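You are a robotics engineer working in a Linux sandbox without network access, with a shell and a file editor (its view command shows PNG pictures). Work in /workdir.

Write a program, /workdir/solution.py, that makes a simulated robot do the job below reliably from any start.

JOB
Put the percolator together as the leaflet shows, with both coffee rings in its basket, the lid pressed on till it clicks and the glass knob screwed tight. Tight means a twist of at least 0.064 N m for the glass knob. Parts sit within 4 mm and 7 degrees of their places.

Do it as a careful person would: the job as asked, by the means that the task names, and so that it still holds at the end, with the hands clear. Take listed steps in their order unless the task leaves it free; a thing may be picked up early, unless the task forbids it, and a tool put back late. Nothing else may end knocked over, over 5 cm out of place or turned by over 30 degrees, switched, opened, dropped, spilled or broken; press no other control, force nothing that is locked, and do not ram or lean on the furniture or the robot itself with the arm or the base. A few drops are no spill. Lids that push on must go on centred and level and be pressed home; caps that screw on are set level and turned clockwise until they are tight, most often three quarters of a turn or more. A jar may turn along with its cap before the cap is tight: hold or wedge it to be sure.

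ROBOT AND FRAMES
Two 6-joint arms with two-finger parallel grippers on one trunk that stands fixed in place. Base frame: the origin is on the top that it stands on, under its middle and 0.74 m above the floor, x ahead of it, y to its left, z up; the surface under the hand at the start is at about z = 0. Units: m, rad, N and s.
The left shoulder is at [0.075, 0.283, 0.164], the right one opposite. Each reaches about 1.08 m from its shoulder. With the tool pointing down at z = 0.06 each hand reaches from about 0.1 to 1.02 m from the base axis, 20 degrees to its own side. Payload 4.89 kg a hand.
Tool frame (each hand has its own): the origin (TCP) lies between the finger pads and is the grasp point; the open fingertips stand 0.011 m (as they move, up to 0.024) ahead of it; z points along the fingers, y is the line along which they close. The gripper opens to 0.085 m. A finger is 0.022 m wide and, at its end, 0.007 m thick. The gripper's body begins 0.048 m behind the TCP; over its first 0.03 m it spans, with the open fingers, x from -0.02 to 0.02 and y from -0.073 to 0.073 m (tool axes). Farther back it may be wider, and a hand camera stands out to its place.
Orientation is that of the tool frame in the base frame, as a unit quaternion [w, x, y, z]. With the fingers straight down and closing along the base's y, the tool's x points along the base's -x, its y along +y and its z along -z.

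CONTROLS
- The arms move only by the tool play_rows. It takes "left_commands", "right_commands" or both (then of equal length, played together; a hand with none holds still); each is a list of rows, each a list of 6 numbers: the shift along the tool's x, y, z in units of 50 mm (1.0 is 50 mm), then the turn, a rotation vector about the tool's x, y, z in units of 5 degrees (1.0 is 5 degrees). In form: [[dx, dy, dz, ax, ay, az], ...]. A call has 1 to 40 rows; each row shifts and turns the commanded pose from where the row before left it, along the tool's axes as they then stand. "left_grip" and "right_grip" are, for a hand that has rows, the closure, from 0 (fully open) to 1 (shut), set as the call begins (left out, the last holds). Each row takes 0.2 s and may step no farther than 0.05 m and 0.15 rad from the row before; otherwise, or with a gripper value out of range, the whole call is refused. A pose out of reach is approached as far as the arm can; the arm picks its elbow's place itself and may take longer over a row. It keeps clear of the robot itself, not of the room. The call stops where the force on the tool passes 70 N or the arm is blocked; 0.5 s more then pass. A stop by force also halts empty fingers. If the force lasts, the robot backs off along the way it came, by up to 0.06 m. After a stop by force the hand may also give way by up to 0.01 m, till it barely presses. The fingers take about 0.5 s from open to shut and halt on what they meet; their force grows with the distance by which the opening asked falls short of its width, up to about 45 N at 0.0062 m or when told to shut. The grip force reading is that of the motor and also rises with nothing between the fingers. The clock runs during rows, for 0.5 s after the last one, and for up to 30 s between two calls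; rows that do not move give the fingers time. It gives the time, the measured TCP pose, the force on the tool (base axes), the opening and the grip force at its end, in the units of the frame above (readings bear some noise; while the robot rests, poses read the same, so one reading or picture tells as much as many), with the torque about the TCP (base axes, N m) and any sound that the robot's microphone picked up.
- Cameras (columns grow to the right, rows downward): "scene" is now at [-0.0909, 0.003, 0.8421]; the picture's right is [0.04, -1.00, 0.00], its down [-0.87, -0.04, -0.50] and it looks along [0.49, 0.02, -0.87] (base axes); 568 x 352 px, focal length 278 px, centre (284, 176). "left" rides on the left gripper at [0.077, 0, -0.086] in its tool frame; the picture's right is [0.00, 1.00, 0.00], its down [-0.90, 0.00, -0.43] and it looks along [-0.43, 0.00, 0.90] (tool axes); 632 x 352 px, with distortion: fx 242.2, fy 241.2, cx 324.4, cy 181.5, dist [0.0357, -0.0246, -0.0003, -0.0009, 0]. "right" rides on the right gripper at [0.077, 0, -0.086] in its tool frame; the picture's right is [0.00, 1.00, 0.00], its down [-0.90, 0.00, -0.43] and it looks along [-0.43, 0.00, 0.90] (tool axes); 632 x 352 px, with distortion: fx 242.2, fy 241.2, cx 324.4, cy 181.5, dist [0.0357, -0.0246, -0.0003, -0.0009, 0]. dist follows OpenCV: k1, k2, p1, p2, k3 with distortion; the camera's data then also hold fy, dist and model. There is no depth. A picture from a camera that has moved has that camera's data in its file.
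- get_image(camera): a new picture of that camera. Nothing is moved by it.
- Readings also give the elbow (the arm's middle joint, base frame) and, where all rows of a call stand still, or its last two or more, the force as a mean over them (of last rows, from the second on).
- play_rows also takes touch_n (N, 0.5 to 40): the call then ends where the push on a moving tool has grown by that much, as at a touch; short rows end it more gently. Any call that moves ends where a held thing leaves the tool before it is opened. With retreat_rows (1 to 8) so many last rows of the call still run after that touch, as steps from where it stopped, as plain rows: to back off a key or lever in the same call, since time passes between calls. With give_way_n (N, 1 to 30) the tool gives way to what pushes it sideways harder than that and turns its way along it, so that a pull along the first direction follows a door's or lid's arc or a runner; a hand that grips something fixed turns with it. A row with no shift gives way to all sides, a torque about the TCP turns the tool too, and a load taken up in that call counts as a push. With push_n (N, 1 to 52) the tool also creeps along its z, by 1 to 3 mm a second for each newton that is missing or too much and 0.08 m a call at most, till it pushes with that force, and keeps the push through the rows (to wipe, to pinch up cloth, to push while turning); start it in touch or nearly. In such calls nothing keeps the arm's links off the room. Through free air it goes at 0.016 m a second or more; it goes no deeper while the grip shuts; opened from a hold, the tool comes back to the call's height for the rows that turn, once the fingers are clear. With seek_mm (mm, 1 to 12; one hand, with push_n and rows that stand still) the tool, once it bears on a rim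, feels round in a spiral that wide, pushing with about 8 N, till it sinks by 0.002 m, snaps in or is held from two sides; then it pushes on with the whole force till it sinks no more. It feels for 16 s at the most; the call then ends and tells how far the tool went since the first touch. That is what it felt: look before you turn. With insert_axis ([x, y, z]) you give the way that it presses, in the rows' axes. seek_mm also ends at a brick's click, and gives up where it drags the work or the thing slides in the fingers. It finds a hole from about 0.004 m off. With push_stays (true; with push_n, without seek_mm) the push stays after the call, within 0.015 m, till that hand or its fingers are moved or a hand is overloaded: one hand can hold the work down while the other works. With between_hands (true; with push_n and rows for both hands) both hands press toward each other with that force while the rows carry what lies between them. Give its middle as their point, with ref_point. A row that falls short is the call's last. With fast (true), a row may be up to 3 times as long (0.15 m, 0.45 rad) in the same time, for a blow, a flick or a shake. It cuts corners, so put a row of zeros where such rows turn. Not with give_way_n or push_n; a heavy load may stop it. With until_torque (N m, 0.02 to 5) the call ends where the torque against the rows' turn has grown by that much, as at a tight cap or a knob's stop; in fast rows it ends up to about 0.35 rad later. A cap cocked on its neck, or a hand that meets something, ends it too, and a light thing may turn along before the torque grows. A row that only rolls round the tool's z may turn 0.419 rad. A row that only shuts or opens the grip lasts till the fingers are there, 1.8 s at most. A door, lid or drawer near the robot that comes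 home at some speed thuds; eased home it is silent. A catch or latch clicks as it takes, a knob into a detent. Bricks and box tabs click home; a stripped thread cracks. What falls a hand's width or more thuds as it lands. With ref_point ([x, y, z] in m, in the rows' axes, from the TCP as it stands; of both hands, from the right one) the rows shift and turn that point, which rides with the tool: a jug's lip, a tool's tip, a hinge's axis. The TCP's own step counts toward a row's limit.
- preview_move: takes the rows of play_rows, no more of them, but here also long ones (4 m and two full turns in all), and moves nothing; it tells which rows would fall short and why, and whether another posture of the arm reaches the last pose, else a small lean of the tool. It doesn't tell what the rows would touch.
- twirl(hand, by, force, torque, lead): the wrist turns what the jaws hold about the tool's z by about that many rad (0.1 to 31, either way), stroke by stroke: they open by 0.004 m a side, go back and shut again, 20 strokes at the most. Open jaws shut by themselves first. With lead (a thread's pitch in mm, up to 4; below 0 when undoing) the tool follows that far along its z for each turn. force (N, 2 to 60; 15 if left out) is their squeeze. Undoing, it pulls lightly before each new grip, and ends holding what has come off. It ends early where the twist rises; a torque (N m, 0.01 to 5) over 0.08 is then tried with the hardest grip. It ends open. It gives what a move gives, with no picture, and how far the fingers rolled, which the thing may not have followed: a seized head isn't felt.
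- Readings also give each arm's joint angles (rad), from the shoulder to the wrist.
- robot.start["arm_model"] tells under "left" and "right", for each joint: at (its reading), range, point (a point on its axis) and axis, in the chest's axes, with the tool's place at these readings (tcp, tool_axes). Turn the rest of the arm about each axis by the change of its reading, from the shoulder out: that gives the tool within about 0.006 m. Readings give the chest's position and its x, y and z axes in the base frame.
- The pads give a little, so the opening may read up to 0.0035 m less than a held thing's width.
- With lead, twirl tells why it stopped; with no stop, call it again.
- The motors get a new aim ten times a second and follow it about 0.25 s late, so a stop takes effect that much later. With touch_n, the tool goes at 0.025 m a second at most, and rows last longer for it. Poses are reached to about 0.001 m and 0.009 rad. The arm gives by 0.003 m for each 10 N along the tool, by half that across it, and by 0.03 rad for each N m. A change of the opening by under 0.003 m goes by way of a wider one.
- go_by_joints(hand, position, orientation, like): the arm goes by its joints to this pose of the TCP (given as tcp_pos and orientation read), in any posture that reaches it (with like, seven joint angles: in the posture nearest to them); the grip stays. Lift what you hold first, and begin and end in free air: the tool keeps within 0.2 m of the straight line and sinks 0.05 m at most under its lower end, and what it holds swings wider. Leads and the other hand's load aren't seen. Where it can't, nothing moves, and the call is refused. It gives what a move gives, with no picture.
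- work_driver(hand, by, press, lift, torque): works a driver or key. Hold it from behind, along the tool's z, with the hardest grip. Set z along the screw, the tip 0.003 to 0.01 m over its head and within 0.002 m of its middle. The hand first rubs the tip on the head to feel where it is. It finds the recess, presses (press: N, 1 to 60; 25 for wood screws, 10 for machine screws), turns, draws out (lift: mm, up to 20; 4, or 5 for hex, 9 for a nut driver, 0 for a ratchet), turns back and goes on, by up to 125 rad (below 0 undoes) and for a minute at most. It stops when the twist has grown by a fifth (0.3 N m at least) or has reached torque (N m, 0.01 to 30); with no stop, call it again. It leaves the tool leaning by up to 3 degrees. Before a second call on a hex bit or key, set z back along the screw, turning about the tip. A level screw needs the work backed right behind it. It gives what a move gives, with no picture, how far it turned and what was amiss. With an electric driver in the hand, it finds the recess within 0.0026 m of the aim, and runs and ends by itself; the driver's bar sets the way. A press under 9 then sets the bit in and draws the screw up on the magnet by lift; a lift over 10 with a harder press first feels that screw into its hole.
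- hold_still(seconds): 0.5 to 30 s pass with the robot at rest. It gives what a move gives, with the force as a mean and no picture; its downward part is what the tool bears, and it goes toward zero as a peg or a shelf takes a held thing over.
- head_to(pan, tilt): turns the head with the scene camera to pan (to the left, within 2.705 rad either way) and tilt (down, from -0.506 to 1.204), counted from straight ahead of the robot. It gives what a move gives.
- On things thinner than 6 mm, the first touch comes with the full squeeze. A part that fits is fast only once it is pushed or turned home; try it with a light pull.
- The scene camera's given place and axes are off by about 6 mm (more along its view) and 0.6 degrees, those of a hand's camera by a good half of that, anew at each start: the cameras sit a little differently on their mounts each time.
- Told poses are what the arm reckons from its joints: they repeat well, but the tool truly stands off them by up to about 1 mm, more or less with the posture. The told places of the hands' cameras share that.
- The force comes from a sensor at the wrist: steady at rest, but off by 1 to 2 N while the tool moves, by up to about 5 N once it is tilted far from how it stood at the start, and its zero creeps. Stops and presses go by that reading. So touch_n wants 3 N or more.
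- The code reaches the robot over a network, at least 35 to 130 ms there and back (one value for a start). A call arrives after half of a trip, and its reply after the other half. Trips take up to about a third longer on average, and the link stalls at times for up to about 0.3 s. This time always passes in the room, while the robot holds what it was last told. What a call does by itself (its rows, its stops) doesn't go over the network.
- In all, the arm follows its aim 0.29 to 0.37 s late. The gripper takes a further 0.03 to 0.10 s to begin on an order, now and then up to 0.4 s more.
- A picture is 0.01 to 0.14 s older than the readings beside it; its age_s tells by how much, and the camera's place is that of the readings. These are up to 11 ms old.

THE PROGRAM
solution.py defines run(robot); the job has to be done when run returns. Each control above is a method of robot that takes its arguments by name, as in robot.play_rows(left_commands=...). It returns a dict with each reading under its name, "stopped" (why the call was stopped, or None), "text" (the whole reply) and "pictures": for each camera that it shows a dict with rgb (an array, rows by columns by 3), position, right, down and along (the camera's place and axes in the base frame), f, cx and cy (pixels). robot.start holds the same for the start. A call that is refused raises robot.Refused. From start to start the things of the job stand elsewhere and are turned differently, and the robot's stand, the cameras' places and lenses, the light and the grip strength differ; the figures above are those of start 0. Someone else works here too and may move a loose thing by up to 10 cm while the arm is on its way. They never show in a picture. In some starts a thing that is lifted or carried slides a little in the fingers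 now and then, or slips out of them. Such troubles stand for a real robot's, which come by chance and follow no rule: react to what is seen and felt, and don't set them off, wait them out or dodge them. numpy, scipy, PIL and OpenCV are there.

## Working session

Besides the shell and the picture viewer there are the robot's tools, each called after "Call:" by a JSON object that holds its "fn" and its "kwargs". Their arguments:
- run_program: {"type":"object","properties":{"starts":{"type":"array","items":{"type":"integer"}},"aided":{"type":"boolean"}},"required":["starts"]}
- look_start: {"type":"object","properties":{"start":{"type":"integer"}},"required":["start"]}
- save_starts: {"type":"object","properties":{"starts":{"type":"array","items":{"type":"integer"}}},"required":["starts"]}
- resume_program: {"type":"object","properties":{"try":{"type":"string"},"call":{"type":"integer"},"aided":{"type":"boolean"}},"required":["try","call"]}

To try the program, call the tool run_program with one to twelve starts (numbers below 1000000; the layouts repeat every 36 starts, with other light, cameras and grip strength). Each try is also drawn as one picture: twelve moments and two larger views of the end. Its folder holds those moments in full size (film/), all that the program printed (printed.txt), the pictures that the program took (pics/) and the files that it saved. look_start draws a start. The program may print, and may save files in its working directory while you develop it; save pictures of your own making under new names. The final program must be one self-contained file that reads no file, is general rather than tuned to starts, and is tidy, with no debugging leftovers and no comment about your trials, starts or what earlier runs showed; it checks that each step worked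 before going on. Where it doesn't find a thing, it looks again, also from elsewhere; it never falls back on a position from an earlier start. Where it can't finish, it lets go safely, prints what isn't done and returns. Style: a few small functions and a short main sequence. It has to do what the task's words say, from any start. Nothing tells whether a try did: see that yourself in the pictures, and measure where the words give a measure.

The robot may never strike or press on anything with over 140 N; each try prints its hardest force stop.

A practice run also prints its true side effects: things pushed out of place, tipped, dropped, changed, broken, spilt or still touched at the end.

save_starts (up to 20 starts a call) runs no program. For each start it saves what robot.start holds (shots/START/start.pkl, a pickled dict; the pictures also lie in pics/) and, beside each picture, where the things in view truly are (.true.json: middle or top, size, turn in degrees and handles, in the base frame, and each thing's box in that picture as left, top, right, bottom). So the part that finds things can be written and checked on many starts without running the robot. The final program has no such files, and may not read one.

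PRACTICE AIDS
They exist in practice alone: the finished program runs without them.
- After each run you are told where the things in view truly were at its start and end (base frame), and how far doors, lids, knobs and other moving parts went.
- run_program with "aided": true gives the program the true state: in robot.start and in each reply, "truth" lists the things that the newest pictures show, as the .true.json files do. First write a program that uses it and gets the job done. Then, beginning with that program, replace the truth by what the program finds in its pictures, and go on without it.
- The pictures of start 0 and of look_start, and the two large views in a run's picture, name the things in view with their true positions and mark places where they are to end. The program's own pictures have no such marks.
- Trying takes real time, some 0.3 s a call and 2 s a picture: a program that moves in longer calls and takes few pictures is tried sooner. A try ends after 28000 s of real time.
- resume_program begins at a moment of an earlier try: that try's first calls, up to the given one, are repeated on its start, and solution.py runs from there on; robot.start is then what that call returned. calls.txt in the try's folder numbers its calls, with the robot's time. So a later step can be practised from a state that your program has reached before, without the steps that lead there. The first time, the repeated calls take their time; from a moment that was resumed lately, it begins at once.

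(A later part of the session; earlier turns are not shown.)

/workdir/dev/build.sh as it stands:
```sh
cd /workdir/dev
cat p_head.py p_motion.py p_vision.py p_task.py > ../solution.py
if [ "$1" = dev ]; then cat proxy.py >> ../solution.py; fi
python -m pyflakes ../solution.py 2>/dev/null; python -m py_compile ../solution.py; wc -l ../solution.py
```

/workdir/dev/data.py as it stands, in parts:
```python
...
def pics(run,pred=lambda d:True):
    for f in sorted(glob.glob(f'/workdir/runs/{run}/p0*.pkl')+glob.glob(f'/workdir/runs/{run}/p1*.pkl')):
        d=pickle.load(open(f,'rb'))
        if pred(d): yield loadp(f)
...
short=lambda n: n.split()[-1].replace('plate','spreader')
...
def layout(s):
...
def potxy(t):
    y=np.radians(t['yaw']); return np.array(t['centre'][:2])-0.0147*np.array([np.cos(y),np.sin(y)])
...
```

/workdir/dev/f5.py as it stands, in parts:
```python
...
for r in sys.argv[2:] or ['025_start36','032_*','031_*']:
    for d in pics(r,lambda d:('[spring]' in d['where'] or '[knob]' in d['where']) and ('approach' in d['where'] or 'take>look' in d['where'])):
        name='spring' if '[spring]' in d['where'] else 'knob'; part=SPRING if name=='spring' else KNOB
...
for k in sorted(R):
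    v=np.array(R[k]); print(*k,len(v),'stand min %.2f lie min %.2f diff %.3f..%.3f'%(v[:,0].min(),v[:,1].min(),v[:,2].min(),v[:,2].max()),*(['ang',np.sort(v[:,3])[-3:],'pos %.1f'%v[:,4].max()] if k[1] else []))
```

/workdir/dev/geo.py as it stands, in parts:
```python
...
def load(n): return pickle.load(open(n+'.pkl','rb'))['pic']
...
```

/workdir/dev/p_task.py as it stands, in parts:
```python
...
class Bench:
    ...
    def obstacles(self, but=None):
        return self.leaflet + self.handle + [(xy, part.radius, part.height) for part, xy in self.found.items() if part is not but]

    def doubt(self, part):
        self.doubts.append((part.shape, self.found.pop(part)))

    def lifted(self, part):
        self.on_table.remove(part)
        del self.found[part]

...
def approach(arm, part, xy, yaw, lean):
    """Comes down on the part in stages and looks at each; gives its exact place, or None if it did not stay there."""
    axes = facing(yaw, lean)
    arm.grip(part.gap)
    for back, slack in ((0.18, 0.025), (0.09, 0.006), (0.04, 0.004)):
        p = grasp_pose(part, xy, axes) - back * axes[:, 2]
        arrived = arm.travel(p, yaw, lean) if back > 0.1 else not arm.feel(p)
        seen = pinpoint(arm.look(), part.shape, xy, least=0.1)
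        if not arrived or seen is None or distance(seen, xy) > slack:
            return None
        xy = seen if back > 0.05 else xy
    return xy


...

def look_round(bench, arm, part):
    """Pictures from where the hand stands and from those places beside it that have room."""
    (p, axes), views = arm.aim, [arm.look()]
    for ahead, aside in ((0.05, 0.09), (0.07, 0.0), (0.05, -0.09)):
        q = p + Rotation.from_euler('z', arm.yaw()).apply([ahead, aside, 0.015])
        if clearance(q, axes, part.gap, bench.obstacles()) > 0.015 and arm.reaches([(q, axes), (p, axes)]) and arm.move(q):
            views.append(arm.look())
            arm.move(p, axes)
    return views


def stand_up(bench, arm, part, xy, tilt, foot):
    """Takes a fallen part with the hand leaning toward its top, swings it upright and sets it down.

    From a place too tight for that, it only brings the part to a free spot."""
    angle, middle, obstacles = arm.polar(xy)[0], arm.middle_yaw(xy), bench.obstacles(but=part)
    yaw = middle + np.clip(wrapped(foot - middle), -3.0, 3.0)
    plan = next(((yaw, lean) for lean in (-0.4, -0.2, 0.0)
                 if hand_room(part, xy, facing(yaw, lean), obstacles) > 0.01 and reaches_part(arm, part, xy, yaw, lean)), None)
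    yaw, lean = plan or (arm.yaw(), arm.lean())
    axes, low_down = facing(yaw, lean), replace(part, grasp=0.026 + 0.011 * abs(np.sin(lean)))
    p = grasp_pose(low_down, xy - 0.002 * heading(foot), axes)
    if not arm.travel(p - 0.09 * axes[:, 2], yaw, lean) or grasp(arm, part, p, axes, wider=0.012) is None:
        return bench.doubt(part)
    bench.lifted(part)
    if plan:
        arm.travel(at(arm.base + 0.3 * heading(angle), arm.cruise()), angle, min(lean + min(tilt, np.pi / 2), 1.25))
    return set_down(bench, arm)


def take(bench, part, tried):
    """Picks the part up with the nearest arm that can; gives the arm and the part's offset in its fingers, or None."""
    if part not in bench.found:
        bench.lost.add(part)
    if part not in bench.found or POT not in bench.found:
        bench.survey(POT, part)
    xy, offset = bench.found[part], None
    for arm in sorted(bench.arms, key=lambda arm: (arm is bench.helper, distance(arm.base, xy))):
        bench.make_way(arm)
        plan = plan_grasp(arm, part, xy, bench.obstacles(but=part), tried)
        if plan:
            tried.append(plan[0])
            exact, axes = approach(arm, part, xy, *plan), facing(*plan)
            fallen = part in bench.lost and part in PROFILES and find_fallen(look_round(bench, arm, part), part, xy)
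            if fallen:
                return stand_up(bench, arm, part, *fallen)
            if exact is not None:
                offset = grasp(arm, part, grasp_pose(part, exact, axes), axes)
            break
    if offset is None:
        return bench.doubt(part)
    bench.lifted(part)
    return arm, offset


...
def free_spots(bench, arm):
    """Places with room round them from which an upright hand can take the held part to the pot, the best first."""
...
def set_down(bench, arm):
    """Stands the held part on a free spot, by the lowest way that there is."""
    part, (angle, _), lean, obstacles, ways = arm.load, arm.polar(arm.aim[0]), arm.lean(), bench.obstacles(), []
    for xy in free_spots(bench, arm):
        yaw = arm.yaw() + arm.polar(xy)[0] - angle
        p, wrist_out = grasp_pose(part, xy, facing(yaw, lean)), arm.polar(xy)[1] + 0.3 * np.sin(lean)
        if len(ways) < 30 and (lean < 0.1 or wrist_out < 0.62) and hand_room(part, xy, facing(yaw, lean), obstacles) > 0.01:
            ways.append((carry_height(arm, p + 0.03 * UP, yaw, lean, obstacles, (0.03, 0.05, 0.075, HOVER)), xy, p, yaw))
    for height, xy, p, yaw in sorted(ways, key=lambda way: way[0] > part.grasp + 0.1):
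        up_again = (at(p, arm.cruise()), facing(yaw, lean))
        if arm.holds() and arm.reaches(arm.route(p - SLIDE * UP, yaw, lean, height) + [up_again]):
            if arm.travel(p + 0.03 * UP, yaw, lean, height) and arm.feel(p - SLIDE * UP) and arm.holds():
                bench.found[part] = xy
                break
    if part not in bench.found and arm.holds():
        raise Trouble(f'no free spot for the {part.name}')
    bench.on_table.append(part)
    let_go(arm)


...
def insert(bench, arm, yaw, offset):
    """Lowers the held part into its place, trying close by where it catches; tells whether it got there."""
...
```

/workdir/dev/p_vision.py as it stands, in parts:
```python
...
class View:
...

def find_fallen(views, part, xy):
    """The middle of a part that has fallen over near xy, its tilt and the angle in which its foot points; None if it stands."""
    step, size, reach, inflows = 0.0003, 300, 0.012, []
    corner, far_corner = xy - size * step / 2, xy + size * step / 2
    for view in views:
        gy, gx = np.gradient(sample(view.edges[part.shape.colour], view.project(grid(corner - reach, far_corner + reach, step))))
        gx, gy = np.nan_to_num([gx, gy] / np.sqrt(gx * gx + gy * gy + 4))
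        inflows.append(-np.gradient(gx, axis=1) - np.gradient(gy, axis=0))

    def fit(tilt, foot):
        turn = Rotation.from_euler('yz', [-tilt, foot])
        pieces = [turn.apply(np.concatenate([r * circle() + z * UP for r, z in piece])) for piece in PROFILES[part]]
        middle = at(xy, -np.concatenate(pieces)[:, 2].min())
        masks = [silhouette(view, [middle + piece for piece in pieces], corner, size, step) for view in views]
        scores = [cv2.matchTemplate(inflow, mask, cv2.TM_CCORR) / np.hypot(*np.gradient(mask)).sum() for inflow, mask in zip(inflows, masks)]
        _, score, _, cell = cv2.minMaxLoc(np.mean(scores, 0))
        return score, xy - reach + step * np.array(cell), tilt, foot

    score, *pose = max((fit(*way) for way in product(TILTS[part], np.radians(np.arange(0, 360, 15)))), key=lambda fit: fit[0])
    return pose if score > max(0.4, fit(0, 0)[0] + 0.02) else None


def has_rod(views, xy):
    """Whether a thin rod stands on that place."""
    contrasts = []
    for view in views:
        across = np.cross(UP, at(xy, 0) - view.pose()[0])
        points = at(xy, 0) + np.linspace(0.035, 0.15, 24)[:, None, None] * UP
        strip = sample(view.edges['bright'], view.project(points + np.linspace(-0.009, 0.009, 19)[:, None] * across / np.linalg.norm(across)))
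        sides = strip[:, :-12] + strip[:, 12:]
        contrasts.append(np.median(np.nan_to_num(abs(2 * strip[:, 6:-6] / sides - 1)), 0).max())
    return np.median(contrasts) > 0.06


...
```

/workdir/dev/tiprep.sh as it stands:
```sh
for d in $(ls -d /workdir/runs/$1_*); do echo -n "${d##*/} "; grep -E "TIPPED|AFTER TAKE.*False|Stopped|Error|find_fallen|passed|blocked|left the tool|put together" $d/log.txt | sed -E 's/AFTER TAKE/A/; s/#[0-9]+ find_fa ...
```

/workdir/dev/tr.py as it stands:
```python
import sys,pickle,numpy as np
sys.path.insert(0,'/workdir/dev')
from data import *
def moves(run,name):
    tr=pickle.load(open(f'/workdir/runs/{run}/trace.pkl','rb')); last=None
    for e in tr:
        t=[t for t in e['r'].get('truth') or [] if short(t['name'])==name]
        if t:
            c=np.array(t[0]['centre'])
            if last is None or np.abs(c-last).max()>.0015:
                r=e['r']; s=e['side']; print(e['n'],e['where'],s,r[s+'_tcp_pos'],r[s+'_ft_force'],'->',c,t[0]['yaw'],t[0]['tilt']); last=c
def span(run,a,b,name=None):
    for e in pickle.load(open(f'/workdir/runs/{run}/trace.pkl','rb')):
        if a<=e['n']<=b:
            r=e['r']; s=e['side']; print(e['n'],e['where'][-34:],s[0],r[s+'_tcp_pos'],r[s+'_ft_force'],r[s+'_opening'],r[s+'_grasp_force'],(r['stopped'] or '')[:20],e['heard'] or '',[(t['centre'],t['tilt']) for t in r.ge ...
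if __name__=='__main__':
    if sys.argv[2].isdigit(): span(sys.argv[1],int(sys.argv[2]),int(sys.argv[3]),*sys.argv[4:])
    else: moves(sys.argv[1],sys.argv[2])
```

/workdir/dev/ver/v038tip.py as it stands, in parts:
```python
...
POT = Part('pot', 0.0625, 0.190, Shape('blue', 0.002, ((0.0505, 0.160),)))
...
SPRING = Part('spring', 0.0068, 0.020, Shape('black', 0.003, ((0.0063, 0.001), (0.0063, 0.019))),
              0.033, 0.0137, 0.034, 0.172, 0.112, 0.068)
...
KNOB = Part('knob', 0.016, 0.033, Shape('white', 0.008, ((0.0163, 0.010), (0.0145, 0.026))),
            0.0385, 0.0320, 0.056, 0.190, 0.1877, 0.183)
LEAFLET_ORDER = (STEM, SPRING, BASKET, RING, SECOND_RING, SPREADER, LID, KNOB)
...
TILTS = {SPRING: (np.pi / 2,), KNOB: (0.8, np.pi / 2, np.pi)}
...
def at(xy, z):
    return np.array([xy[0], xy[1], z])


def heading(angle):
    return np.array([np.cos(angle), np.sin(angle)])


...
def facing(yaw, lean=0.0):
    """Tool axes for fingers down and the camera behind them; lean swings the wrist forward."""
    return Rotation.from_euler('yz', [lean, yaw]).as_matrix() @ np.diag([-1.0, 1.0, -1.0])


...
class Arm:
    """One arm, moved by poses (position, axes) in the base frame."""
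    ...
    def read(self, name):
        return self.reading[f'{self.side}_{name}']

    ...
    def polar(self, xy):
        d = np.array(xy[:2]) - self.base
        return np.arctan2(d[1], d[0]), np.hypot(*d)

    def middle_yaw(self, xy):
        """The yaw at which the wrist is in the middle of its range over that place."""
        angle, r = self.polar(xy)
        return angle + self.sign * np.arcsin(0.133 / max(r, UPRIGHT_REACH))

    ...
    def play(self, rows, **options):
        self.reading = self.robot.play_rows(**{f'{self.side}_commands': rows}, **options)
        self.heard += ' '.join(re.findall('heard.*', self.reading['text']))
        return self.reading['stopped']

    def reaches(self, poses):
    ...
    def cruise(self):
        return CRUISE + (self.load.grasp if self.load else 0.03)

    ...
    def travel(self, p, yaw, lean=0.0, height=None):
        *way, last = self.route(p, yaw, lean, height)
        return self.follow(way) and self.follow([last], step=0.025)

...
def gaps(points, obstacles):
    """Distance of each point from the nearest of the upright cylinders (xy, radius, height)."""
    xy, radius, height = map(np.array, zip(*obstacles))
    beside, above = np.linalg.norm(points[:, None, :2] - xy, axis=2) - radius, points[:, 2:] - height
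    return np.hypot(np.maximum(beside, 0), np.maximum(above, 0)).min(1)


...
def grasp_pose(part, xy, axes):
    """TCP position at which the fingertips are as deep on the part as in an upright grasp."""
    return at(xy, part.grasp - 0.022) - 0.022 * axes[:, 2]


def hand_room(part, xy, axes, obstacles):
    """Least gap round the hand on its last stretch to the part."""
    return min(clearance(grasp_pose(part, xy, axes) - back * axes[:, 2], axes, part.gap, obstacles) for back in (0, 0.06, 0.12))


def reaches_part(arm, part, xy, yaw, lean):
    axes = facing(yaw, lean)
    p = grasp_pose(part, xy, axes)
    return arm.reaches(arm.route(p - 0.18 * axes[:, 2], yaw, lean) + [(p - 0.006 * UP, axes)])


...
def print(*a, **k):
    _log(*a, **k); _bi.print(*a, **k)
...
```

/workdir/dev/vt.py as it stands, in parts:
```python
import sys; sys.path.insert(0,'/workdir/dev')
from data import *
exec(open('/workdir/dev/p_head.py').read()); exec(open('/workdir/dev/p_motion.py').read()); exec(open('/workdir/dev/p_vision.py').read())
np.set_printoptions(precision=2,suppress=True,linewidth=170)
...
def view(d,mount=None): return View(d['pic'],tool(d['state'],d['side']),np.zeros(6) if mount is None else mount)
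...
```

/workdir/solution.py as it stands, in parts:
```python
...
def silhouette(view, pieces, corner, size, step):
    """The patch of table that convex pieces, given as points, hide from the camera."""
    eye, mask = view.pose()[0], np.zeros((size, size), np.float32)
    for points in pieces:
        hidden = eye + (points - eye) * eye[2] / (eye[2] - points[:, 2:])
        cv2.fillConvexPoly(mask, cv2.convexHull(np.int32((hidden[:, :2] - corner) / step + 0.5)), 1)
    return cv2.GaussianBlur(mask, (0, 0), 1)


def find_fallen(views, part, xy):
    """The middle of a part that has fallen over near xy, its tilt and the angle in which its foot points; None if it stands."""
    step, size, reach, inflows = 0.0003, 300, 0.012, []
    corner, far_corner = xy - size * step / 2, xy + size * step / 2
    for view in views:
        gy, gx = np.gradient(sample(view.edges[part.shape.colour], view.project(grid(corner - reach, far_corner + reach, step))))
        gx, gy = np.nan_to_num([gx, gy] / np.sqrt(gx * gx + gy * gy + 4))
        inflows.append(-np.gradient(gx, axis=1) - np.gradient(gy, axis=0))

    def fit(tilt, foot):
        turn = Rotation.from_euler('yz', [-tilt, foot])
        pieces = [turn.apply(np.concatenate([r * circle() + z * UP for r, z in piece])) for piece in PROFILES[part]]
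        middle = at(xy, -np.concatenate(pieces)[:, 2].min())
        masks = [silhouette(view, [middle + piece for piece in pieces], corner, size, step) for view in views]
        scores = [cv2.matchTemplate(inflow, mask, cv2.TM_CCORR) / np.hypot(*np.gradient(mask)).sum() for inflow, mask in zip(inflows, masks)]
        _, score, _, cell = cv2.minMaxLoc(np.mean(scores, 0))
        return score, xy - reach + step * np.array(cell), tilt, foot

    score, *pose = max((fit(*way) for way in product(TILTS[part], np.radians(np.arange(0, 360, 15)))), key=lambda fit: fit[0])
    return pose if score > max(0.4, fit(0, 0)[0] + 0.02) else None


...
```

Call:
{"fn": "run_program", "kwargs": {"starts": [96,20,26,25,30,4], "aided": true}}

```text
start 96: the program ran to its end; ended at 1062 s after 645 calls; force stops 0; side effects: none; picture: runs/038_start96/film.png
truly, at the start (base frame, m): percolator pot middle [0.348, 0.074, 0.08], turned 167.0 degrees; pump stem middle [0.18, 0.085, 0.084], turned 87.0 degrees; basket spring middle [0.359, 0.235, 0.01], turned -23.0 degrees; coffee basket middle [0.469, 0.399, 0.027], turned 172.0 degrees; coffee filter ring middle [0.29, 0.229, 0.011], turned 58.0 degrees; coffee filter ring middle [0.358, 0.46, 0.011], turned -114.0 degrees; spreader plate middle [0.12, -0.055, 0.011], turned 24.0 degrees; percolator lid middle [0.344, -0.199, 0.019], turned 98.0 degrees; glass knob middle [0.052, -0.243, 0.016], turned 67.0 degrees; percolator leaflet middle [0.579, 0.021, 0.133], turned -89.0 degrees
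truly, at the end (base frame, m): percolator pot middle [0.353, 0.087, 0.08], turned 160.0 degrees; percolator lid middle [0.367, 0.082, 0.171], turned -19.0 degrees; glass knob middle [0.367, 0.082, 0.199], turned -33.0 degrees; percolator leaflet middle [0.579, 0.021, 0.133], turned -89.0 degrees
The percolator is put together.

start 20: the program ran to its end; ended at 919 s after 592 calls; force stops 0; side effects: none; picture: runs/038_start20/film.png
truly, at the start (base frame, m): percolator pot middle [0.272, -0.13, 0.08], turned -168.0 degrees; pump stem middle [0.353, 0.103, 0.084], turned 167.0 degrees; basket spring middle [0.261, 0.281, 0.01], turned -12.0 degrees; coffee basket middle [0.16, 0.144, 0.027], turned 119.0 degrees; coffee filter ring middle [0.454, 0.183, 0.011], turned 11.0 degrees; coffee filter ring middle [0.341, 0.23, 0.011], turned 40.0 degrees; spreader plate middle [0.45, -0.112, 0.011], turned 153.0 degrees; percolator lid middle [0.357, -0.451, 0.019], turned 166.0 degrees; glass knob middle [0.223, -0.328, 0.016], turned -9.0 degrees; percolator leaflet middle [0.653, 0.025, 0.133], turned -92.0 degrees
truly, at the end (base frame, m): percolator pot middle [0.273, -0.129, 0.08], turned -167.0 degrees; percolator lid middle [0.287, -0.126, 0.171], turned 130.0 degrees; glass knob middle [0.287, -0.126, 0.199], turned -74.0 degrees
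The percolator is put together.

start 26: the program ran to its end; ended at 921 s after 577 calls; force stops 0; side effects: none; picture: runs/038_start26/film.png
truly, at the start (base frame, m): percolator pot middle [0.31, -0.045, 0.08], turned -142.0 degrees; pump stem middle [0.303, 0.158, 0.084], turned 87.0 degrees; coffee basket middle [0.412, 0.125, 0.027], turned 92.0 degrees; coffee filter ring middle [0.192, 0.118, 0.011], turned 174.0 degrees; coffee filter ring middle [0.084, 0.214, 0.011], turned 173.0 degrees; spreader plate middle [0.105, -0.166, 0.011], turned 120.0 degrees; percolator lid middle [0.346, -0.283, 0.019], turned -116.0 degrees; glass knob middle [0.249, -0.398, 0.016], turned -42.0 degrees; percolator leaflet middle [0.602, -0.055, 0.133], turned -87.0 degrees
truly, at the end (base frame, m): percolator pot middle [0.311, -0.043, 0.08], turned -140.0 degrees; percolator lid middle [0.323, -0.034, 0.171], turned 157.0 degrees; glass knob middle [0.323, -0.034, 0.199], turned 59.0 degrees; percolator leaflet middle [0.602, -0.055, 0.133], turned -87.0 degrees
The percolator is put together.

start 25: the program ran to its end; ended at 1190 s after 720 calls; force stops 0; side effects: none; picture: runs/038_start25/film.png
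truly, at the start (base frame, m): percolator pot middle [0.344, -0.083, 0.08], turned 80.0 degrees; pump stem middle [0.036, 0.151, 0.084], turned -163.0 degrees; coffee basket middle [0.267, 0.093, 0.027], turned 44.0 degrees; coffee filter ring middle [0.28, 0.206, 0.011], turned 108.0 degrees; coffee filter ring middle [0.287, 0.35, 0.011], turned 165.0 degrees; spreader plate middle [0.11, -0.084, 0.011], turned -127.0 degrees; percolator lid middle [0.475, -0.297, 0.019], turned 85.0 degrees; percolator leaflet middle [0.564, 0.089, 0.133], turned -91.0 degrees
truly, at the end (base frame, m): percolator pot middle [0.345, -0.082, 0.08], turned 80.0 degrees; percolator lid middle [0.342, -0.097, 0.171], turned 34.0 degrees; glass knob middle [0.342, -0.097, 0.199], turned 10.0 degrees; percolator leaflet middle [0.564, 0.089, 0.133], turned -91.0 degrees
The percolator is put together.

start 30: the program ran to its end; ended at 966 s after 598 calls; force stops 0; side effects: none; picture: runs/038_start30/film.png
truly, at the start (base frame, m): percolator pot middle [0.181, -0.026, 0.08], turned 163.0 degrees; pump stem middle [0.357, 0.259, 0.084], turned 106.0 degrees; basket spring middle [0.444, 0.25, 0.01], turned -161.0 degrees; coffee basket middle [0.2, 0.378, 0.027], turned 47.0 degrees; coffee filter ring middle [0.323, 0.122, 0.011], turned 150.0 degrees; coffee filter ring middle [0.317, 0.389, 0.011], turned 65.0 degrees; spreader plate middle [0.432, -0.28, 0.011], turned -39.0 degrees; percolator lid middle [0.418, -0.07, 0.019], turned 169.0 degrees; glass knob middle [0.229, -0.235, 0.016], turned 24.0 degrees; percolator leaflet middle [0.642, -0.041, 0.133], turned -95.0 degrees
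truly, at the end (base frame, m): percolator pot middle [0.181, -0.026, 0.08], turned 164.0 degrees; percolator lid middle [0.195, -0.03, 0.171], turned 145.0 degrees; glass knob middle [0.195, -0.03, 0.199], turned -166.0 degrees
The percolator is put together.

start 4: the program ran to its end; ended at 1173 s after 705 calls; force stops 0; side effects: none; picture: runs/038_start4/film.png
truly, at the start (base frame, m): percolator pot middle [0.294, -0.053, 0.08], turned -158.0 degrees; pump stem middle [0.307, 0.196, 0.084], turned -51.0 degrees; basket spring middle [0.388, 0.07, 0.01], turned -89.0 degrees; coffee basket middle [0.431, 0.157, 0.027], turned 90.0 degrees; coffee filter ring middle [0.304, 0.327, 0.011], turned -117.0 degrees; coffee filter ring middle [0.112, 0.171, 0.011], turned -6.0 degrees; spreader plate middle [0.249, -0.266, 0.011], turned 33.0 degrees; percolator lid middle [0.412, -0.302, 0.019], turned 49.0 degrees; glass knob middle [0.083, -0.188, 0.016], turned -175.0 degrees; percolator leaflet middle [0.67, -0.088, 0.133], turned -91.0 degrees
truly, at the end (base frame, m): percolator pot middle [0.294, -0.05, 0.08], turned -160.0 degrees; percolator lid middle [0.308, -0.045, 0.171], turned -14.0 degrees; glass knob middle [0.308, -0.045, 0.199], turned 89.0 degrees; percolator leaflet middle [0.67, -0.088, 0.133], turned -91.0 degrees
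The percolator is put together.
```

```bash
cd /workdir; sh dev/tiprep.sh 038
```

```text
038_start20 T spring 0.272 0.28 -130.0, 90)|F 1.571, 2.356)|A  spring 0.279 0.161 128.0, 0)|FNone|T knob 0.196 -0.321 93.0, 46)|F 0.8, 5.236)|A  knob 0.34 -0.32 77.0, 47)|F 0.8, 4.712)|A  knob 0.351 -0.316 -172.0, 0)|FNone|OK|
038_start25 T spring 0.185 0.224 53.0, 90)|F 1.571, 2.618)|A  spring 0.131 0.156 -63.0, 90)|F 1.571, 0.2618)|A  spring 0.12 0.142 99.0, 0)|FNone|T knob 0.22 -0.335 109.0, 46)|F 3.142, 0.5236)|A  knob 0.343 -0.339 97.0, 47)|F 0.8, 3.403)|A  knob 0.35 -0.338 -87.0, 0)|FNone|OK|
038_start26 T spring 0.26 0.371 -4.0, 0)|FNone|FNone|T knob 0.244 -0.395 -34.0, 0)|FNone|FNone|OK|
038_start30 T spring 0.454 0.219 -14.0, 90)|F 1.571, 1.309)|A  spring 0.4 0.44 2.0, 0)|FNone|T knob 0.245 -0.204 -91.0, 90)|F 1.571, 3.142)|A  knob 0.299 -0.245 -103.0, 90)|F 1.571, 2.88)|A  knob 0.368 -0.441 101.0, 0)|FNone|OK|
038_start4 T spring 0.396 0.046 162.0, 90)|F 1.571, 1.309)|A  spring 0.32 0.122 179.0, 90)|F 1.571, 1.571)|A  spring 0.319 0.121 178.0, 90)|F 1.571, 1.571)|A  spring 0.322 0.121 -179.0, 90)|F 1.571, 1.571)|A  spring 0.322 0.121 -172.0, 90)|F 1.571, 1.833)|A  spring 0.31 0.128 -130.0, 90)|F 1.571, 2.356)|A  spring 0.384 0.38 130.0, 0)|FNone|T knob 0.084 -0.179 144.0, 0)|FNone|FNone|OK|
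038_start96 T spring 0.359 0.223 5.0, 0)|FNone|T knob 0.057 -0.242 75.0, 0)|FNone|FNone|SLIP|F 3.142, 0)|A  knob 0.117 -0.14 -13.0, 90)|F 1.571, 1.309)|   #573 t=924.9 fit_part[knob]>fit_part[knob]>take>stand_up>stand_up>set_down>feel>move [0|A  knob 0.127 -0.118 -87.0, 0)|FNone|OK|
```

```bash
cd /workdir; cp solution.py dev/ver/v038tip.py; grep "#573" runs/038_start96/log.txt | cut -c1-220; python dev/tr.py 038_start96 pot | cut -c1-200; python dev/tr.py 038_start96 571 576 knob | cut -c1-200
```

```text
   #573 t=924.9 fit_part[knob]>fit_part[knob]>take>stand_up>stand_up>set_down>feel>move [0.1267, -0.1154, 0.0323] w=0.0307  the arm was blocked (forearm on something out
1 survey>make_way>park left [0.4749, 0.3578, 0.3603] [0.7, 0.1, 0.3] -> [0.348 0.074 0.08 ] 167.0 0
575 fit_part[knob]>fit_part[knob]>take>stand_up>stand_up>set_down>let_go>move right [0.1369, -0.0698, 0.0487] [2.4, -0.8, 0.5] -> [0.352 0.086 0.08 ] 161.0 0
571 >stand_up>stand_up>set_down>travel r [0.1252, -0.119, 0.0678] [2.6, -0.7, 0.7] 0.0307 26.7   [([0.122, -0.131, 0.062], 21)]
572 >stand_up>stand_up>set_down>travel r [0.125, -0.119, 0.0529] [2.5, 0.0, 0.5] 0.0307 26.7   [([0.122, -0.131, 0.047], 21)]
573 and_up>stand_up>set_down>feel>move r [0.1267, -0.1154, 0.0323] [2.2, -0.1, 0.4] 0.0307 26.8 stopped in row 7 (ri  [([0.124, -0.128, 0.026], 22)]
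574 d_up>stand_up>set_down>let_go>grip r [0.1267, -0.1154, 0.0325] [2.7, -0.3, 0.5] 0.0445 0.0   [([0.127, -0.118, 0.016], 0)]
575 d_up>stand_up>set_down>let_go>move r [0.1369, -0.0698, 0.0487] [2.4, -0.8, 0.5] 0.0445 0.0   [([0.127, -0.118, 0.016], 0)]
```

```bash
cd /workdir; python - <<'EOF'
def sub(f, a, b):
    s = open(f).read(); assert s.count(a) == 1, (f, a, s.count(a)); open(f, 'w').write(s.replace(a, b))
H, M, V, T = (f'dev/p_{n}.py' for n in ('head', 'motion', 'vision', 'task'))
sub(M, '''def reaches_part(''', '''def wrist_is_clear(arm, p, axes, obstacles):
    """Whether the end of the forearm, low and far out when the hand lies nearly level, keeps over the table and off tall things."""
    joint = p + axes @ (0.1, arm.sign * 0.133, -0.25)
    return arm.polar(joint)[1] < 0.57 and gaps(joint[None], obstacles)[0] > 0.11


def reaches_part(''')
sub(T, '''        p, wrist_out = grasp_pose(part, xy, facing(yaw, lean)), arm.polar(xy)[1] + 0.3 * np.sin(lean)
        if len(ways) < 30 and (lean < 0.1 or wrist_out < 0.62) and hand_room(part, xy, facing(yaw, lean), obstacles) > 0.01:
''', '''        axes = facing(yaw, lean)
        p = grasp_pose(part, xy, axes)
        if len(ways) < 30 and hand_room(part, xy, axes, obstacles) > 0.01 and (lean < 0.8 or wrist_is_clear(arm, p, axes, obstacles)):
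''')
sub(T, "    angle, middle, obstacles = arm.polar(xy)[0], arm.middle_yaw(xy), bench.obstacles(but=part)\n", "    middle, obstacles = arm.middle_yaw(xy), bench.obstacles(but=part)\n")
sub(T, '''    if plan:
        arm.travel(at(arm.base + 0.3 * heading(angle), arm.cruise()), angle, min(lean + min(tilt, np.pi / 2), 1.25))
''', '''    swing = min(tilt, np.pi / 2, 1.25 - lean) if plan else 0.0
    arm.travel(at(arm.base + (0.3, 0.0), arm.cruise()), 0.0, lean + swing)
''')
EOF
cat > dev/f7.py <<'EOF'
import sys,types; sys.path.insert(0,'/workdir/dev')
from vt import *
exec(open('/workdir/dev/p_task.py').read())
P={p.name.split()[-1]:p for p in (POT,)+LEAFLET_ORDER}
for s in range(36):
    obs=[]
    for t in layout(s):
        n=short(t['name'])
        if n=='leaflet':
            turn=Rotation.from_euler('z',t['yaw']+90,degrees=True); mid=at(t['centre'],0)
            obs+=[((mid+turn.apply([x,y,0]))[:2],.02,.265*min(1,(.1165-abs(x))/.0965)) for x in np.linspace(-.08,.08,5) for y in np.linspace(-.195,.195,17)]
        elif n in P and n not in('stem','spring') and 'gift' not in t['name']: obs.append((potxy(t) if n=='pot' else np.array(t['centre'][:2]),P[n].radius,P[n].height))
    out=[]
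    for sign in (1,-1):
        arm=Arm.__new__(Arm); arm.sign=sign; arm.base=np.array([.06,sign*.42]); arm.load=SPRING; arm.aim=(at(arm.base+(.3,0),.3),None)
        b=types.SimpleNamespace(obstacles=lambda:obs,helper=None,arms=[])
        for lean in (1.17,1.25):
            ok=[xy for xy in free_spots(b,arm) if arm.polar(xy)[1]<.45 for ax in [facing(arm.polar(xy)[0],lean)] if hand_room(SPRING,xy,ax,obs)>.01 and wrist_is_clear(arm,grasp_pose(SPRING,xy,ax),ax,obs)]
            out.append(f"{len(ok)}"+(f"({ok[0][0]:.2f},{ok[0][1]:.2f})" if ok and lean>1.2 else ''))
    print(s,*out,end=' | ')
EOF
python dev/f7.py
```

```text
0 42 23(0.34,0.48) 76 70(0.36,-0.42) | 1 47 28(0.12,0.10) 78 71(0.36,-0.42) | 2 4 3(0.14,0.48) 153 137(0.36,-0.42) | 3 64 59(0.36,0.42) 103 84(0.36,-0.42) | 4 77 65(0.36,0.42) 68 61(0.36,-0.44) | 5 106 95(0.36,0.42) 9 8(0.18,-0.50) | 6 37 30(0.36,0.42) 104 87(0.36,-0.42) | 7 26 20(0.38,0.48) 36 32(0.36,-0.44) | 8 68 56(0.36,0.42) 37 27(0.36,-0.50) | 9 6 3(0.36,0.46) 92 82(0.36,-0.42) | 10 92 73(0.36,0.42) 43 39(0.36,-0.48) | 11 73 51(0.36,0.44) 80 71(0.36,-0.42) | 12 57 49(0.36,0.44) 35 23(0.28,-0.50) | 13 75 64(0.36,0.42) 91 70(0.36,-0.44) | 14 32 28(0.36,0.42) 85 64(0.36,-0.44) | 15 24 16(0.38,0.48) 65 53(0.38,-0.44) | 16 84 66(0.36,0.42) 47 41(0.38,-0.46) | 17 28 22(0.30,0.48) 97 74(0.38,-0.42) | 18 38 36(0.36,0.46) 56 49(0.36,-0.42) | 19 97 81(0.36,0.42) 71 65(0.36,-0.44) | 20 103 82(0.36,0.42) 12 8(0.38,-0.36) | 21 75 53(0.36,0.48) 68 58(0.36,-0.44) | 22 32 24(0.36,0.42) 52 43(0.36,-0.46) | 23 4 4(0.30,0.48) 121 103(0.36,-0.42) | 24 19 10(0.20,0.48) 114 100(0.36,-0.42) | 25 55 46(0.36,0.42) 86 67(0.36,-0.44) | 26 112 98(0.36,0.42) 58 52(0.36,-0.42) | 27 38 27(0.38,0.48) 61 52(0.36,-0.42) | 28 70 57(0.36,0.42) 55 38(0.36,-0.50) | 29 37 20(0.36,0.38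) 91 80(0.36,-0.42) | 30 49 32(0.38,0.46) 94 80(0.36,-0.42) | 31 73 59(0.36,0.42) 41 32(0.38,-0.48) | 32 31 23(0.36,0.44) 86 66(0.36,-0.48) | 33 74 69(0.36,0.42) 23 18(0.24,-0.50) | 34 66 53(0.36,0.44) 21 17(0.24,-0.50) | 35 47 30(0.38,0.36) 63 52(0.36,-0.44) | 
```

```bash
cd /workdir; cat > dev/f8.py <<'EOF'
import sys,collections,re; sys.path.insert(0,'/workdir/dev')
from vt import *
src=open('/workdir/dev/p_vision.py').read(); src=src[src.index('def find_fallen'):src.index('def has_rod')]
exec(src[:src.index('    score, *pose')].replace('find_fallen','ff')+'    return [fit(0,0)[0]]+[max(fit(t,a)[0] for a in np.radians(np.arange(0,360,15 if t<3 else 360))) for t in TILTS[part]]\n')
R=collections.defaultdict(list)
for r in sorted(sum([glob.glob('/workdir/runs/'+p+'*') for p in sys.argv[1:]],[])):
    groups=[]
    for d in pics(r.split('/')[-1],lambda d:'look_round' in d['where']):
        n=int(d['file'][-8:-4])
        if groups and n-groups[-1][0]<8: groups[-1][0]=n; groups[-1][1].append(d)
        else: groups.append([n,[d]])
    for n,ds in groups:
        name='spring' if '[spring]' in ds[0]['where'] else 'knob'; part=SPRING if name=='spring' else KNOB
        t=[t for d in ds for t in d['truth'] if short(t['name'])==name]
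        if not t: continue
        s=np.array(ff([view(d,d['mount']) for d in ds],part,np.array(t[0]['centre'][:2])))
        tilt=int(round(t[0]['tilt']/45)*45)%(180 if name=='spring' else 360)
        R[name,tilt].append((len(ds),s[0],*(s[1:]-s[0])))
for k in sorted(R):
    v=np.array(R[k]); print(k,len(v),'views',np.bincount(v[:,0].astype(int)),'stand %.2f..%.2f'%(v[:,1].min(),v[:,1].max()),*['%.3f..%.3f'%(c.min(),c.max()) for c in v[:,2:].T])
    if k==('knob',0): print(np.sort(v[:,4])[-5:]*100)
EOF
python dev/f8.py 037 038
python - <<'EOF'
def sub(f, a, b):
    s = open(f).read(); assert s.count(a) == 1, (f, a, s.count(a)); open(f, 'w').write(s.replace(a, b))
H, M, V, T = (f'/workdir/dev/p_{n}.py' for n in ('head', 'motion', 'vision', 'task'))
sub(T, '''is None:
        return bench.doubt(part)
    bench.lifted(part)
    swing''', '''is None:
        bench.doubt(part)
        return
    bench.lifted(part)
    swing''')
sub(T, "    return set_down(bench, arm)\n", "    set_down(bench, arm)\n")
sub(T, "                return stand_up(bench, arm, part, *fallen)\n", "                stand_up(bench, arm, part, *fallen)\n                return None\n")
sub(T, "        return bench.doubt(part)\n", "        bench.doubt(part)\n        return None\n")
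sub(M, '''        return self.reading['stopped']
''', '''        if self.load and 'left the tool' in (self.reading['stopped'] or ''):
            print(f'The {self.load.name} slipped out of the {self.side} hand.')
        return self.reading['stopped']
''')
EOF
sed -n '/^def approach/,/^def let_go/p' dev/p_task.py
```

```text
('knob', 0) 29 views [ 0  1  0  4 24] stand 0.62..0.91 -0.359..-0.021 -0.264..-0.066 -0.065..-0.013
[-2.72 -2.58 -2.28 -1.72 -1.32]
('knob', 45) 7 views [0 0 0 2 5] stand 0.58..0.65 0.033..0.199 -0.026..0.036 0.021..0.051
('knob', 90) 13 views [0 1 2 2 8] stand 0.52..0.79 -0.095..0.134 0.068..0.245 -0.002..0.052
('knob', 180) 1 views [0 0 0 0 1] stand 0.84..0.84 -0.184..-0.184 -0.147..-0.147 0.034..0.034
('spring', 0) 7 views [0 0 1 0 6] stand 0.79..0.89 -0.426..-0.236
('spring', 90) 10 views [0 2 4 0 4] stand 0.36..0.59 0.151..0.354
def approach(arm, part, xy, yaw, lean):
    """Comes down on the part in stages and looks at each; gives its exact place, or None if it did not stay there."""
    axes = facing(yaw, lean)
    arm.grip(part.gap)
    for back, slack in ((0.18, 0.025), (0.09, 0.006), (0.04, 0.004)):
        p = grasp_pose(part, xy, axes) - back * axes[:, 2]
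        arrived = arm.travel(p, yaw, lean) if back > 0.1 else not arm.feel(p)
        seen = pinpoint(arm.look(), part.shape, xy, least=0.1)
        if not arrived or seen is None or distance(seen, xy) > slack:
            return None
        xy = seen if back > 0.05 else xy
    return xy


def grasp(arm, part, p, axes, wider=0.0):
    """Closes the fingers on the part at p and lifts it a little; gives how far it sits off the TCP along the tool's x, or None."""
    arm.line_up(p - 0.025 * axes[:, 2], axes)
    if arm.feel(p) and np.linalg.norm(arm.pose()[0] - p) > 0.004:
        return None
    arm.load, arm.width = part, np.clip(arm.grip(0), part.width, part.width + wider)
    offset = (p - arm.pose()[0]) @ axes[:, 0]
    if arm.holds():
        arm.move(p + 0.03 * UP, step=0.015)
    if arm.holds():
        return offset
    arm.load = None
    arm.grip(part.gap)
    return None


def look_round(bench, arm, part):
    """Pictures from where the hand stands and from those places beside it that have room."""
    (p, axes), views = arm.aim, [arm.look()]
    for ahead, aside in ((0.05, 0.09), (0.07, 0.0), (0.05, -0.09)):
        q = p + Rotation.from_euler('z', arm.yaw()).apply([ahead, aside, 0.015])
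        if clearance(q, axes, part.gap, bench.obstacles()) > 0.015 and arm.reaches([(q, axes), (p, axes)]) and arm.move(q):
            views.append(arm.look())
            arm.move(p, axes)
    return views


def stand_up(bench, arm, part, xy, tilt, foot):
    """Takes a fallen part with the hand leaning toward its top, swings it upright and sets it down.

    From a place too tight for that, it only brings the part to a free spot."""
    middle, obstacles = arm.middle_yaw(xy), bench.obstacles(but=part)
    yaw = middle + np.clip(wrapped(foot - middle), -3.0, 3.0)
    plan = next(((yaw, lean) for lean in (-0.4, -0.2, 0.0)
                 if hand_room(part, xy, facing(yaw, lean), obstacles) > 0.01 and reaches_part(arm, part, xy, yaw, lean)), None)
    yaw, lean = plan or (arm.yaw(), arm.lean())
    axes, low_down = facing(yaw, lean), replace(part, grasp=0.026 + 0.011 * abs(np.sin(lean)))
    p = grasp_pose(low_down, xy - 0.002 * heading(foot), axes)
    if not arm.travel(p - 0.09 * axes[:, 2], yaw, lean) or grasp(arm, part, p, axes, wider=0.012) is None:
        bench.doubt(part)
        return
    bench.lifted(part)
    swing = min(tilt, np.pi / 2, 1.25 - lean) if plan else 0.0
    arm.travel(at(arm.base + (0.3, 0.0), arm.cruise()), 0.0, lean + swing)
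    set_down(bench, arm)


def take(bench, part, tried):
    """Picks the part up with the nearest arm that can; gives the arm and the part's offset in its fingers, or None."""
    if part not in bench.found:
        bench.lost.add(part)
    if part not in bench.found or POT not in bench.found:
        bench.survey(POT, part)
    xy, offset = bench.found[part], None
    for arm in sorted(bench.arms, key=lambda arm: (arm is bench.helper, distance(arm.base, xy))):
        bench.make_way(arm)
        plan = plan_grasp(arm, part, xy, bench.obstacles(but=part), tried)
        if plan:
            tried.append(plan[0])
            exact, axes = approach(arm, part, xy, *plan), facing(*plan)
            fallen = part in bench.lost and part in PROFILES and find_fallen(look_round(bench, arm, part), part, xy)
            if fallen:
                stand_up(bench, arm, part, *fallen)
                return None
            if exact is not None:
                offset = grasp(arm, part, grasp_pose(part, exact, axes), axes)
            break
    if offset is None:
        bench.doubt(part)
        return None
    bench.lifted(part)
    return arm, offset


def let_go(arm):
```

```bash
cd /workdir; python - <<'EOF'
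def sub(f, a, b):
    s = open(f).read(); assert s.count(a) == 1, (f, a, s.count(a)); open(f, 'w').write(s.replace(a, b))
H, M, V, T = (f'/workdir/dev/p_{n}.py' for n in ('head', 'motion', 'vision', 'task'))
sub(V, "fit(0, 0)[0] + 0.02)", "fit(0, 0)[0] + 0.01)")
sub(V, '''    """The patch of table that convex pieces, given as points, hide from the camera."""''', '''    """The patch of table that convex pieces, given as points, hide from the camera, divided by the length of its edge."""''')
sub(V, "    return cv2.GaussianBlur(mask, (0, 0), 1)\n", "    mask = cv2.GaussianBlur(mask, (0, 0), 1)\n    return mask / (np.hypot(*np.gradient(mask)).sum() + 1)\n")
sub(V, '''        masks = [silhouette(view, [middle + piece for piece in pieces], corner, size, step) for view in views]
        scores = [cv2.matchTemplate(inflow, mask, cv2.TM_CCORR) / np.hypot(*np.gradient(mask)).sum() for inflow, mask in zip(inflows, masks)]
''', '''        scores = [cv2.matchTemplate(inflow, silhouette(view, [middle + piece for piece in pieces], corner, size, step), cv2.TM_CCORR)
                  for view, inflow in zip(views, inflows)]
''')
sub(T, "if plan else 0.0\n", "if plan else max(-lean, 0.0)\n")
EOF
sh dev/build.sh dev; cat dev/tip2.py >> solution.py
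```

```text
1039 ../solution.py
```

Call:
{"fn": "run_program", "kwargs": {"starts": [2,9,23,4,96,24,5,1], "aided": true}}

```text
start 2: the program ran to its end; ended at 334 s after 197 calls; force stops 0; side effects: perk spring is still touched; picture: runs/039_start2/film.png
truly, at the start (base frame, m): percolator pot middle [0.317, 0.057, 0.08], turned 15.0 degrees; pump stem middle [0.327, 0.212, 0.084], turned -165.0 degrees; basket spring middle [0.413, 0.363, 0.01], turned 135.0 degrees; coffee basket middle [0.374, 0.496, 0.027], turned 157.0 degrees; coffee filter ring middle [0.342, 0.334, 0.011], turned 50.0 degrees; coffee filter ring middle [0.25, 0.313, 0.011], turned 175.0 degrees; spreader plate middle [0.121, 0.175, 0.011], turned 163.0 degrees; percolator lid middle [0.153, -0.203, 0.019], turned -126.0 degrees; glass knob middle [0.173, 0.005, 0.016], turned -61.0 degrees; percolator leaflet middle [0.599, 0.19, 0.133], turned -91.0 degrees; holder leaflet middle [0.549, 0.97, 0.133], turned -90.0 degrees
truly, at the end (base frame, m): percolator pot middle [0.317, 0.057, 0.08], turned 15.0 degrees; pump stem middle [0.303, 0.053, 0.088], turned -61.0 degrees; basket spring middle [0.341, 0.419, 0.308], turned 134.0 degrees; coffee basket middle [0.374, 0.496, 0.027], turned 157.0 degrees; coffee filter ring middle [0.342, 0.334, 0.011], turned 50.0 degrees; coffee filter ring middle [0.25, 0.313, 0.011], turned 175.0 degrees; spreader plate middle [0.121, 0.175, 0.011], turned 163.0 degrees; percolator lid middle [0.153, -0.203, 0.019], turned -126.0 degrees; glass knob middle [0.173, 0.005, 0.016], turned -61.0 degrees; percolator leaflet middle [0.599, 0.19, 0.133], turned -91.0 degrees
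Stopped: no free spot for the spring. Not in place: spring, basket, first ring, second ring, spreader, lid, knob
The left hand is not clear: no free spot for the spring

start 9: the program ran to its end; ended at 1011 s after 626 calls; force stops 0; side effects: none; picture: runs/039_start9/film.png
truly, at the start (base frame, m): percolator pot middle [0.214, 0.092, 0.08], turned 28.0 degrees; pump stem middle [0.013, 0.147, 0.084], turned 17.0 degrees; basket spring middle [0.268, 0.436, 0.01], turned -151.0 degrees; coffee basket middle [0.405, 0.351, 0.027], turned -47.0 degrees; coffee filter ring middle [0.246, 0.341, 0.011], turned -109.0 degrees; coffee filter ring middle [0.245, 0.525, 0.011], turned -32.0 degrees; spreader plate middle [0.154, -0.112, 0.011], turned 99.0 degrees; percolator lid middle [0.261, -0.3, 0.019], turned -48.0 degrees; glass knob middle [0.355, -0.079, 0.016], turned -178.0 degrees; iron bar middle [0.25, 0.815, 0.012], turned -2.0 degrees; percolator leaflet middle [0.605, 0.127, 0.133], turned -92.0 degrees; napkin holder middle [0.235, 0.995, 0.026], turned -90.0 degrees; holder leaflet middle [0.549, 0.97, 0.133], turned -90.0 degrees
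truly, at the end (base frame, m): percolator pot middle [0.214, 0.093, 0.08], turned 28.0 degrees; percolator lid middle [0.201, 0.086, 0.171], turned -118.0 degrees; glass knob middle [0.201, 0.086, 0.199], turned -167.0 degrees; percolator leaflet middle [0.605, 0.127, 0.133], turned -92.0 degrees
The percolator is put together.

start 23: the program ran to its end; ended at 1133 s after 706 calls; force stops 0; side effects: none; picture: runs/039_start23/film.png
truly, at the start (base frame, m): percolator pot middle [0.16, 0.089, 0.08], turned -3.0 degrees; pump stem middle [-0.004, 0.231, 0.085], turned 34.0 degrees; coffee basket middle [0.437, 0.38, 0.027], turned -142.0 degrees; coffee filter ring middle [0.229, 0.331, 0.011], turned 63.0 degrees; coffee filter ring middle [0.225, 0.438, 0.011], turned 109.0 degrees; spreader plate middle [0.296, -0.176, 0.011], turned -4.0 degrees; percolator lid middle [0.353, 0.005, 0.019], turned -103.0 degrees; percolator leaflet middle [0.59, 0.006, 0.133], turned -91.0 degrees
truly, at the end (base frame, m): percolator pot middle [0.16, 0.092, 0.08], turned -6.0 degrees; percolator lid middle [0.146, 0.093, 0.171], turned -61.0 degrees; glass knob middle [0.146, 0.093, 0.2], turned -92.0 degrees
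The percolator is put together.

start 4: the program ran to its end; ended at 1116 s after 670 calls; force stops 0; side effects: none; picture: runs/039_start4/film.png
truly, at the start (base frame, m): percolator pot middle [0.294, -0.053, 0.08], turned -158.0 degrees; pump stem middle [0.307, 0.196, 0.084], turned -51.0 degrees; basket spring middle [0.388, 0.07, 0.01], turned -89.0 degrees; coffee basket middle [0.431, 0.157, 0.027], turned 90.0 degrees; coffee filter ring middle [0.304, 0.327, 0.011], turned -117.0 degrees; coffee filter ring middle [0.112, 0.171, 0.011], turned -6.0 degrees; spreader plate middle [0.249, -0.266, 0.011], turned 33.0 degrees; percolator lid middle [0.412, -0.302, 0.019], turned 49.0 degrees; glass knob middle [0.083, -0.188, 0.016], turned -175.0 degrees; percolator leaflet middle [0.67, -0.088, 0.133], turned -91.0 degrees
truly, at the end (base frame, m): percolator pot middle [0.295, -0.051, 0.08], turned -159.0 degrees; percolator lid middle [0.308, -0.045, 0.171], turned -13.0 degrees; glass knob middle [0.308, -0.045, 0.2], turned 25.0 degrees; percolator leaflet middle [0.67, -0.088, 0.133], turned -91.0 degrees
The percolator is put together.

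start 96: the program ran to its end; ended at 1569 s after 895 calls; force stops 0; side effects: none; picture: runs/039_start96/film.png
truly, at the start (base frame, m): percolator pot middle [0.348, 0.074, 0.08], turned 167.0 degrees; pump stem middle [0.18, 0.085, 0.084], turned 87.0 degrees; basket spring middle [0.359, 0.235, 0.01], turned -23.0 degrees; coffee basket middle [0.469, 0.399, 0.027], turned 172.0 degrees; coffee filter ring middle [0.29, 0.229, 0.011], turned 58.0 degrees; coffee filter ring middle [0.358, 0.46, 0.011], turned -114.0 degrees; spreader plate middle [0.12, -0.055, 0.011], turned 24.0 degrees; percolator lid middle [0.344, -0.199, 0.019], turned 98.0 degrees; glass knob middle [0.052, -0.243, 0.016], turned 67.0 degrees; percolator leaflet middle [0.579, 0.021, 0.133], turned -89.0 degrees
truly, at the end (base frame, m): percolator pot middle [0.348, 0.075, 0.08], turned 166.0 degrees; percolator lid middle [0.363, 0.071, 0.171], turned -4.0 degrees; glass knob middle [0.363, 0.071, 0.199], turned 54.0 degrees; percolator leaflet middle [0.592, 0.034, 0.133], turned -86.0 degrees
The second ring slipped out of the left hand.
The percolator is put together.

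start 24: the program ran to its end; ended at 1105 s after 660 calls; force stops 1, the hardest at 70 N; side effects: none; picture: runs/039_start24/film.png
truly, at the start (base frame, m): percolator pot middle [0.348, 0.074, 0.08], turned 167.0 degrees; pump stem middle [0.18, 0.085, 0.084], turned 87.0 degrees; basket spring middle [0.359, 0.235, 0.01], turned -23.0 degrees; coffee basket middle [0.469, 0.399, 0.027], turned 172.0 degrees; coffee filter ring middle [0.29, 0.229, 0.011], turned 58.0 degrees; coffee filter ring middle [0.358, 0.46, 0.011], turned -114.0 degrees; spreader plate middle [0.12, -0.055, 0.011], turned 24.0 degrees; percolator lid middle [0.344, -0.199, 0.019], turned 98.0 degrees; glass knob middle [0.052, -0.243, 0.016], turned 67.0 degrees; percolator leaflet middle [0.579, 0.021, 0.133], turned -89.0 degrees
truly, at the end (base frame, m): percolator pot middle [0.348, 0.074, 0.08], turned 166.0 degrees; percolator lid middle [0.362, 0.071, 0.171], turned -4.0 degrees; glass knob middle [0.362, 0.071, 0.199], turned -157.0 degrees; percolator leaflet middle [0.579, 0.021, 0.133], turned -89.0 degrees
The percolator is put together.

start 5: the program ran to its end; ended at 1039 s after 603 calls; force stops 0; side effects: none; picture: runs/039_start5/film.png
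truly, at the start (base frame, m): percolator pot middle [0.176, -0.119, 0.08], turned -159.0 degrees; pump stem middle [0.434, 0.001, 0.084], turned -149.0 degrees; basket spring middle [0.429, 0.313, 0.01], turned -138.0 degrees; coffee basket middle [0.295, 0.152, 0.027], turned -118.0 degrees; coffee filter ring middle [0.38, -0.162, 0.011], turned -77.0 degrees; coffee filter ring middle [0.093, 0.262, 0.011], turned 124.0 degrees; spreader plate middle [0.227, -0.293, 0.011], turned 2.0 degrees; percolator lid middle [0.367, -0.456, 0.019], turned -129.0 degrees; glass knob middle [0.417, -0.288, 0.016], turned 117.0 degrees; percolator leaflet middle [0.619, -0.035, 0.133], turned -94.0 degrees
truly, at the end (base frame, m): percolator pot middle [0.177, -0.118, 0.08], turned -162.0 degrees; percolator lid middle [0.192, -0.113, 0.171], turned -166.0 degrees; glass knob middle [0.192, -0.113, 0.199], turned 98.0 degrees; percolator leaflet middle [0.619, -0.035, 0.133], turned -94.0 degrees
The percolator is put together.

start 1: the program ran to its end; ended at 1033 s after 628 calls; force stops 0; side effects: none; picture: runs/039_start1/film.png
truly, at the start (base frame, m): percolator pot middle [0.309, 0.099, 0.08], turned 16.0 degrees; pump stem middle [0.355, 0.255, 0.084], turned 175.0 degrees; basket spring middle [0.254, 0.422, 0.01], turned 63.0 degrees; coffee basket middle [0.476, 0.256, 0.027], turned 22.0 degrees; coffee filter ring middle [0.432, 0.443, 0.011], turned 1.0 degrees; spreader plate middle [0.181, -0.293, 0.011], turned 67.0 degrees; percolator lid middle [0.368, -0.281, 0.019], turned 122.0 degrees; glass knob middle [0.252, -0.159, 0.016], turned -173.0 degrees; percolator leaflet middle [0.602, -0.041, 0.133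], turned -84.0 degrees
truly, at the end (base frame, m): percolator pot middle [0.306, 0.097, 0.08], turned 6.0 degrees; percolator lid middle [0.292, 0.095, 0.171], turned 35.0 degrees; glass knob middle [0.294, 0.095, 0.204], turned -144.0 degrees; percolator leaflet middle [0.602, -0.041, 0.133], turned -84.0 degrees
Stopped: the knob does not get tight. Not in place: knob
```

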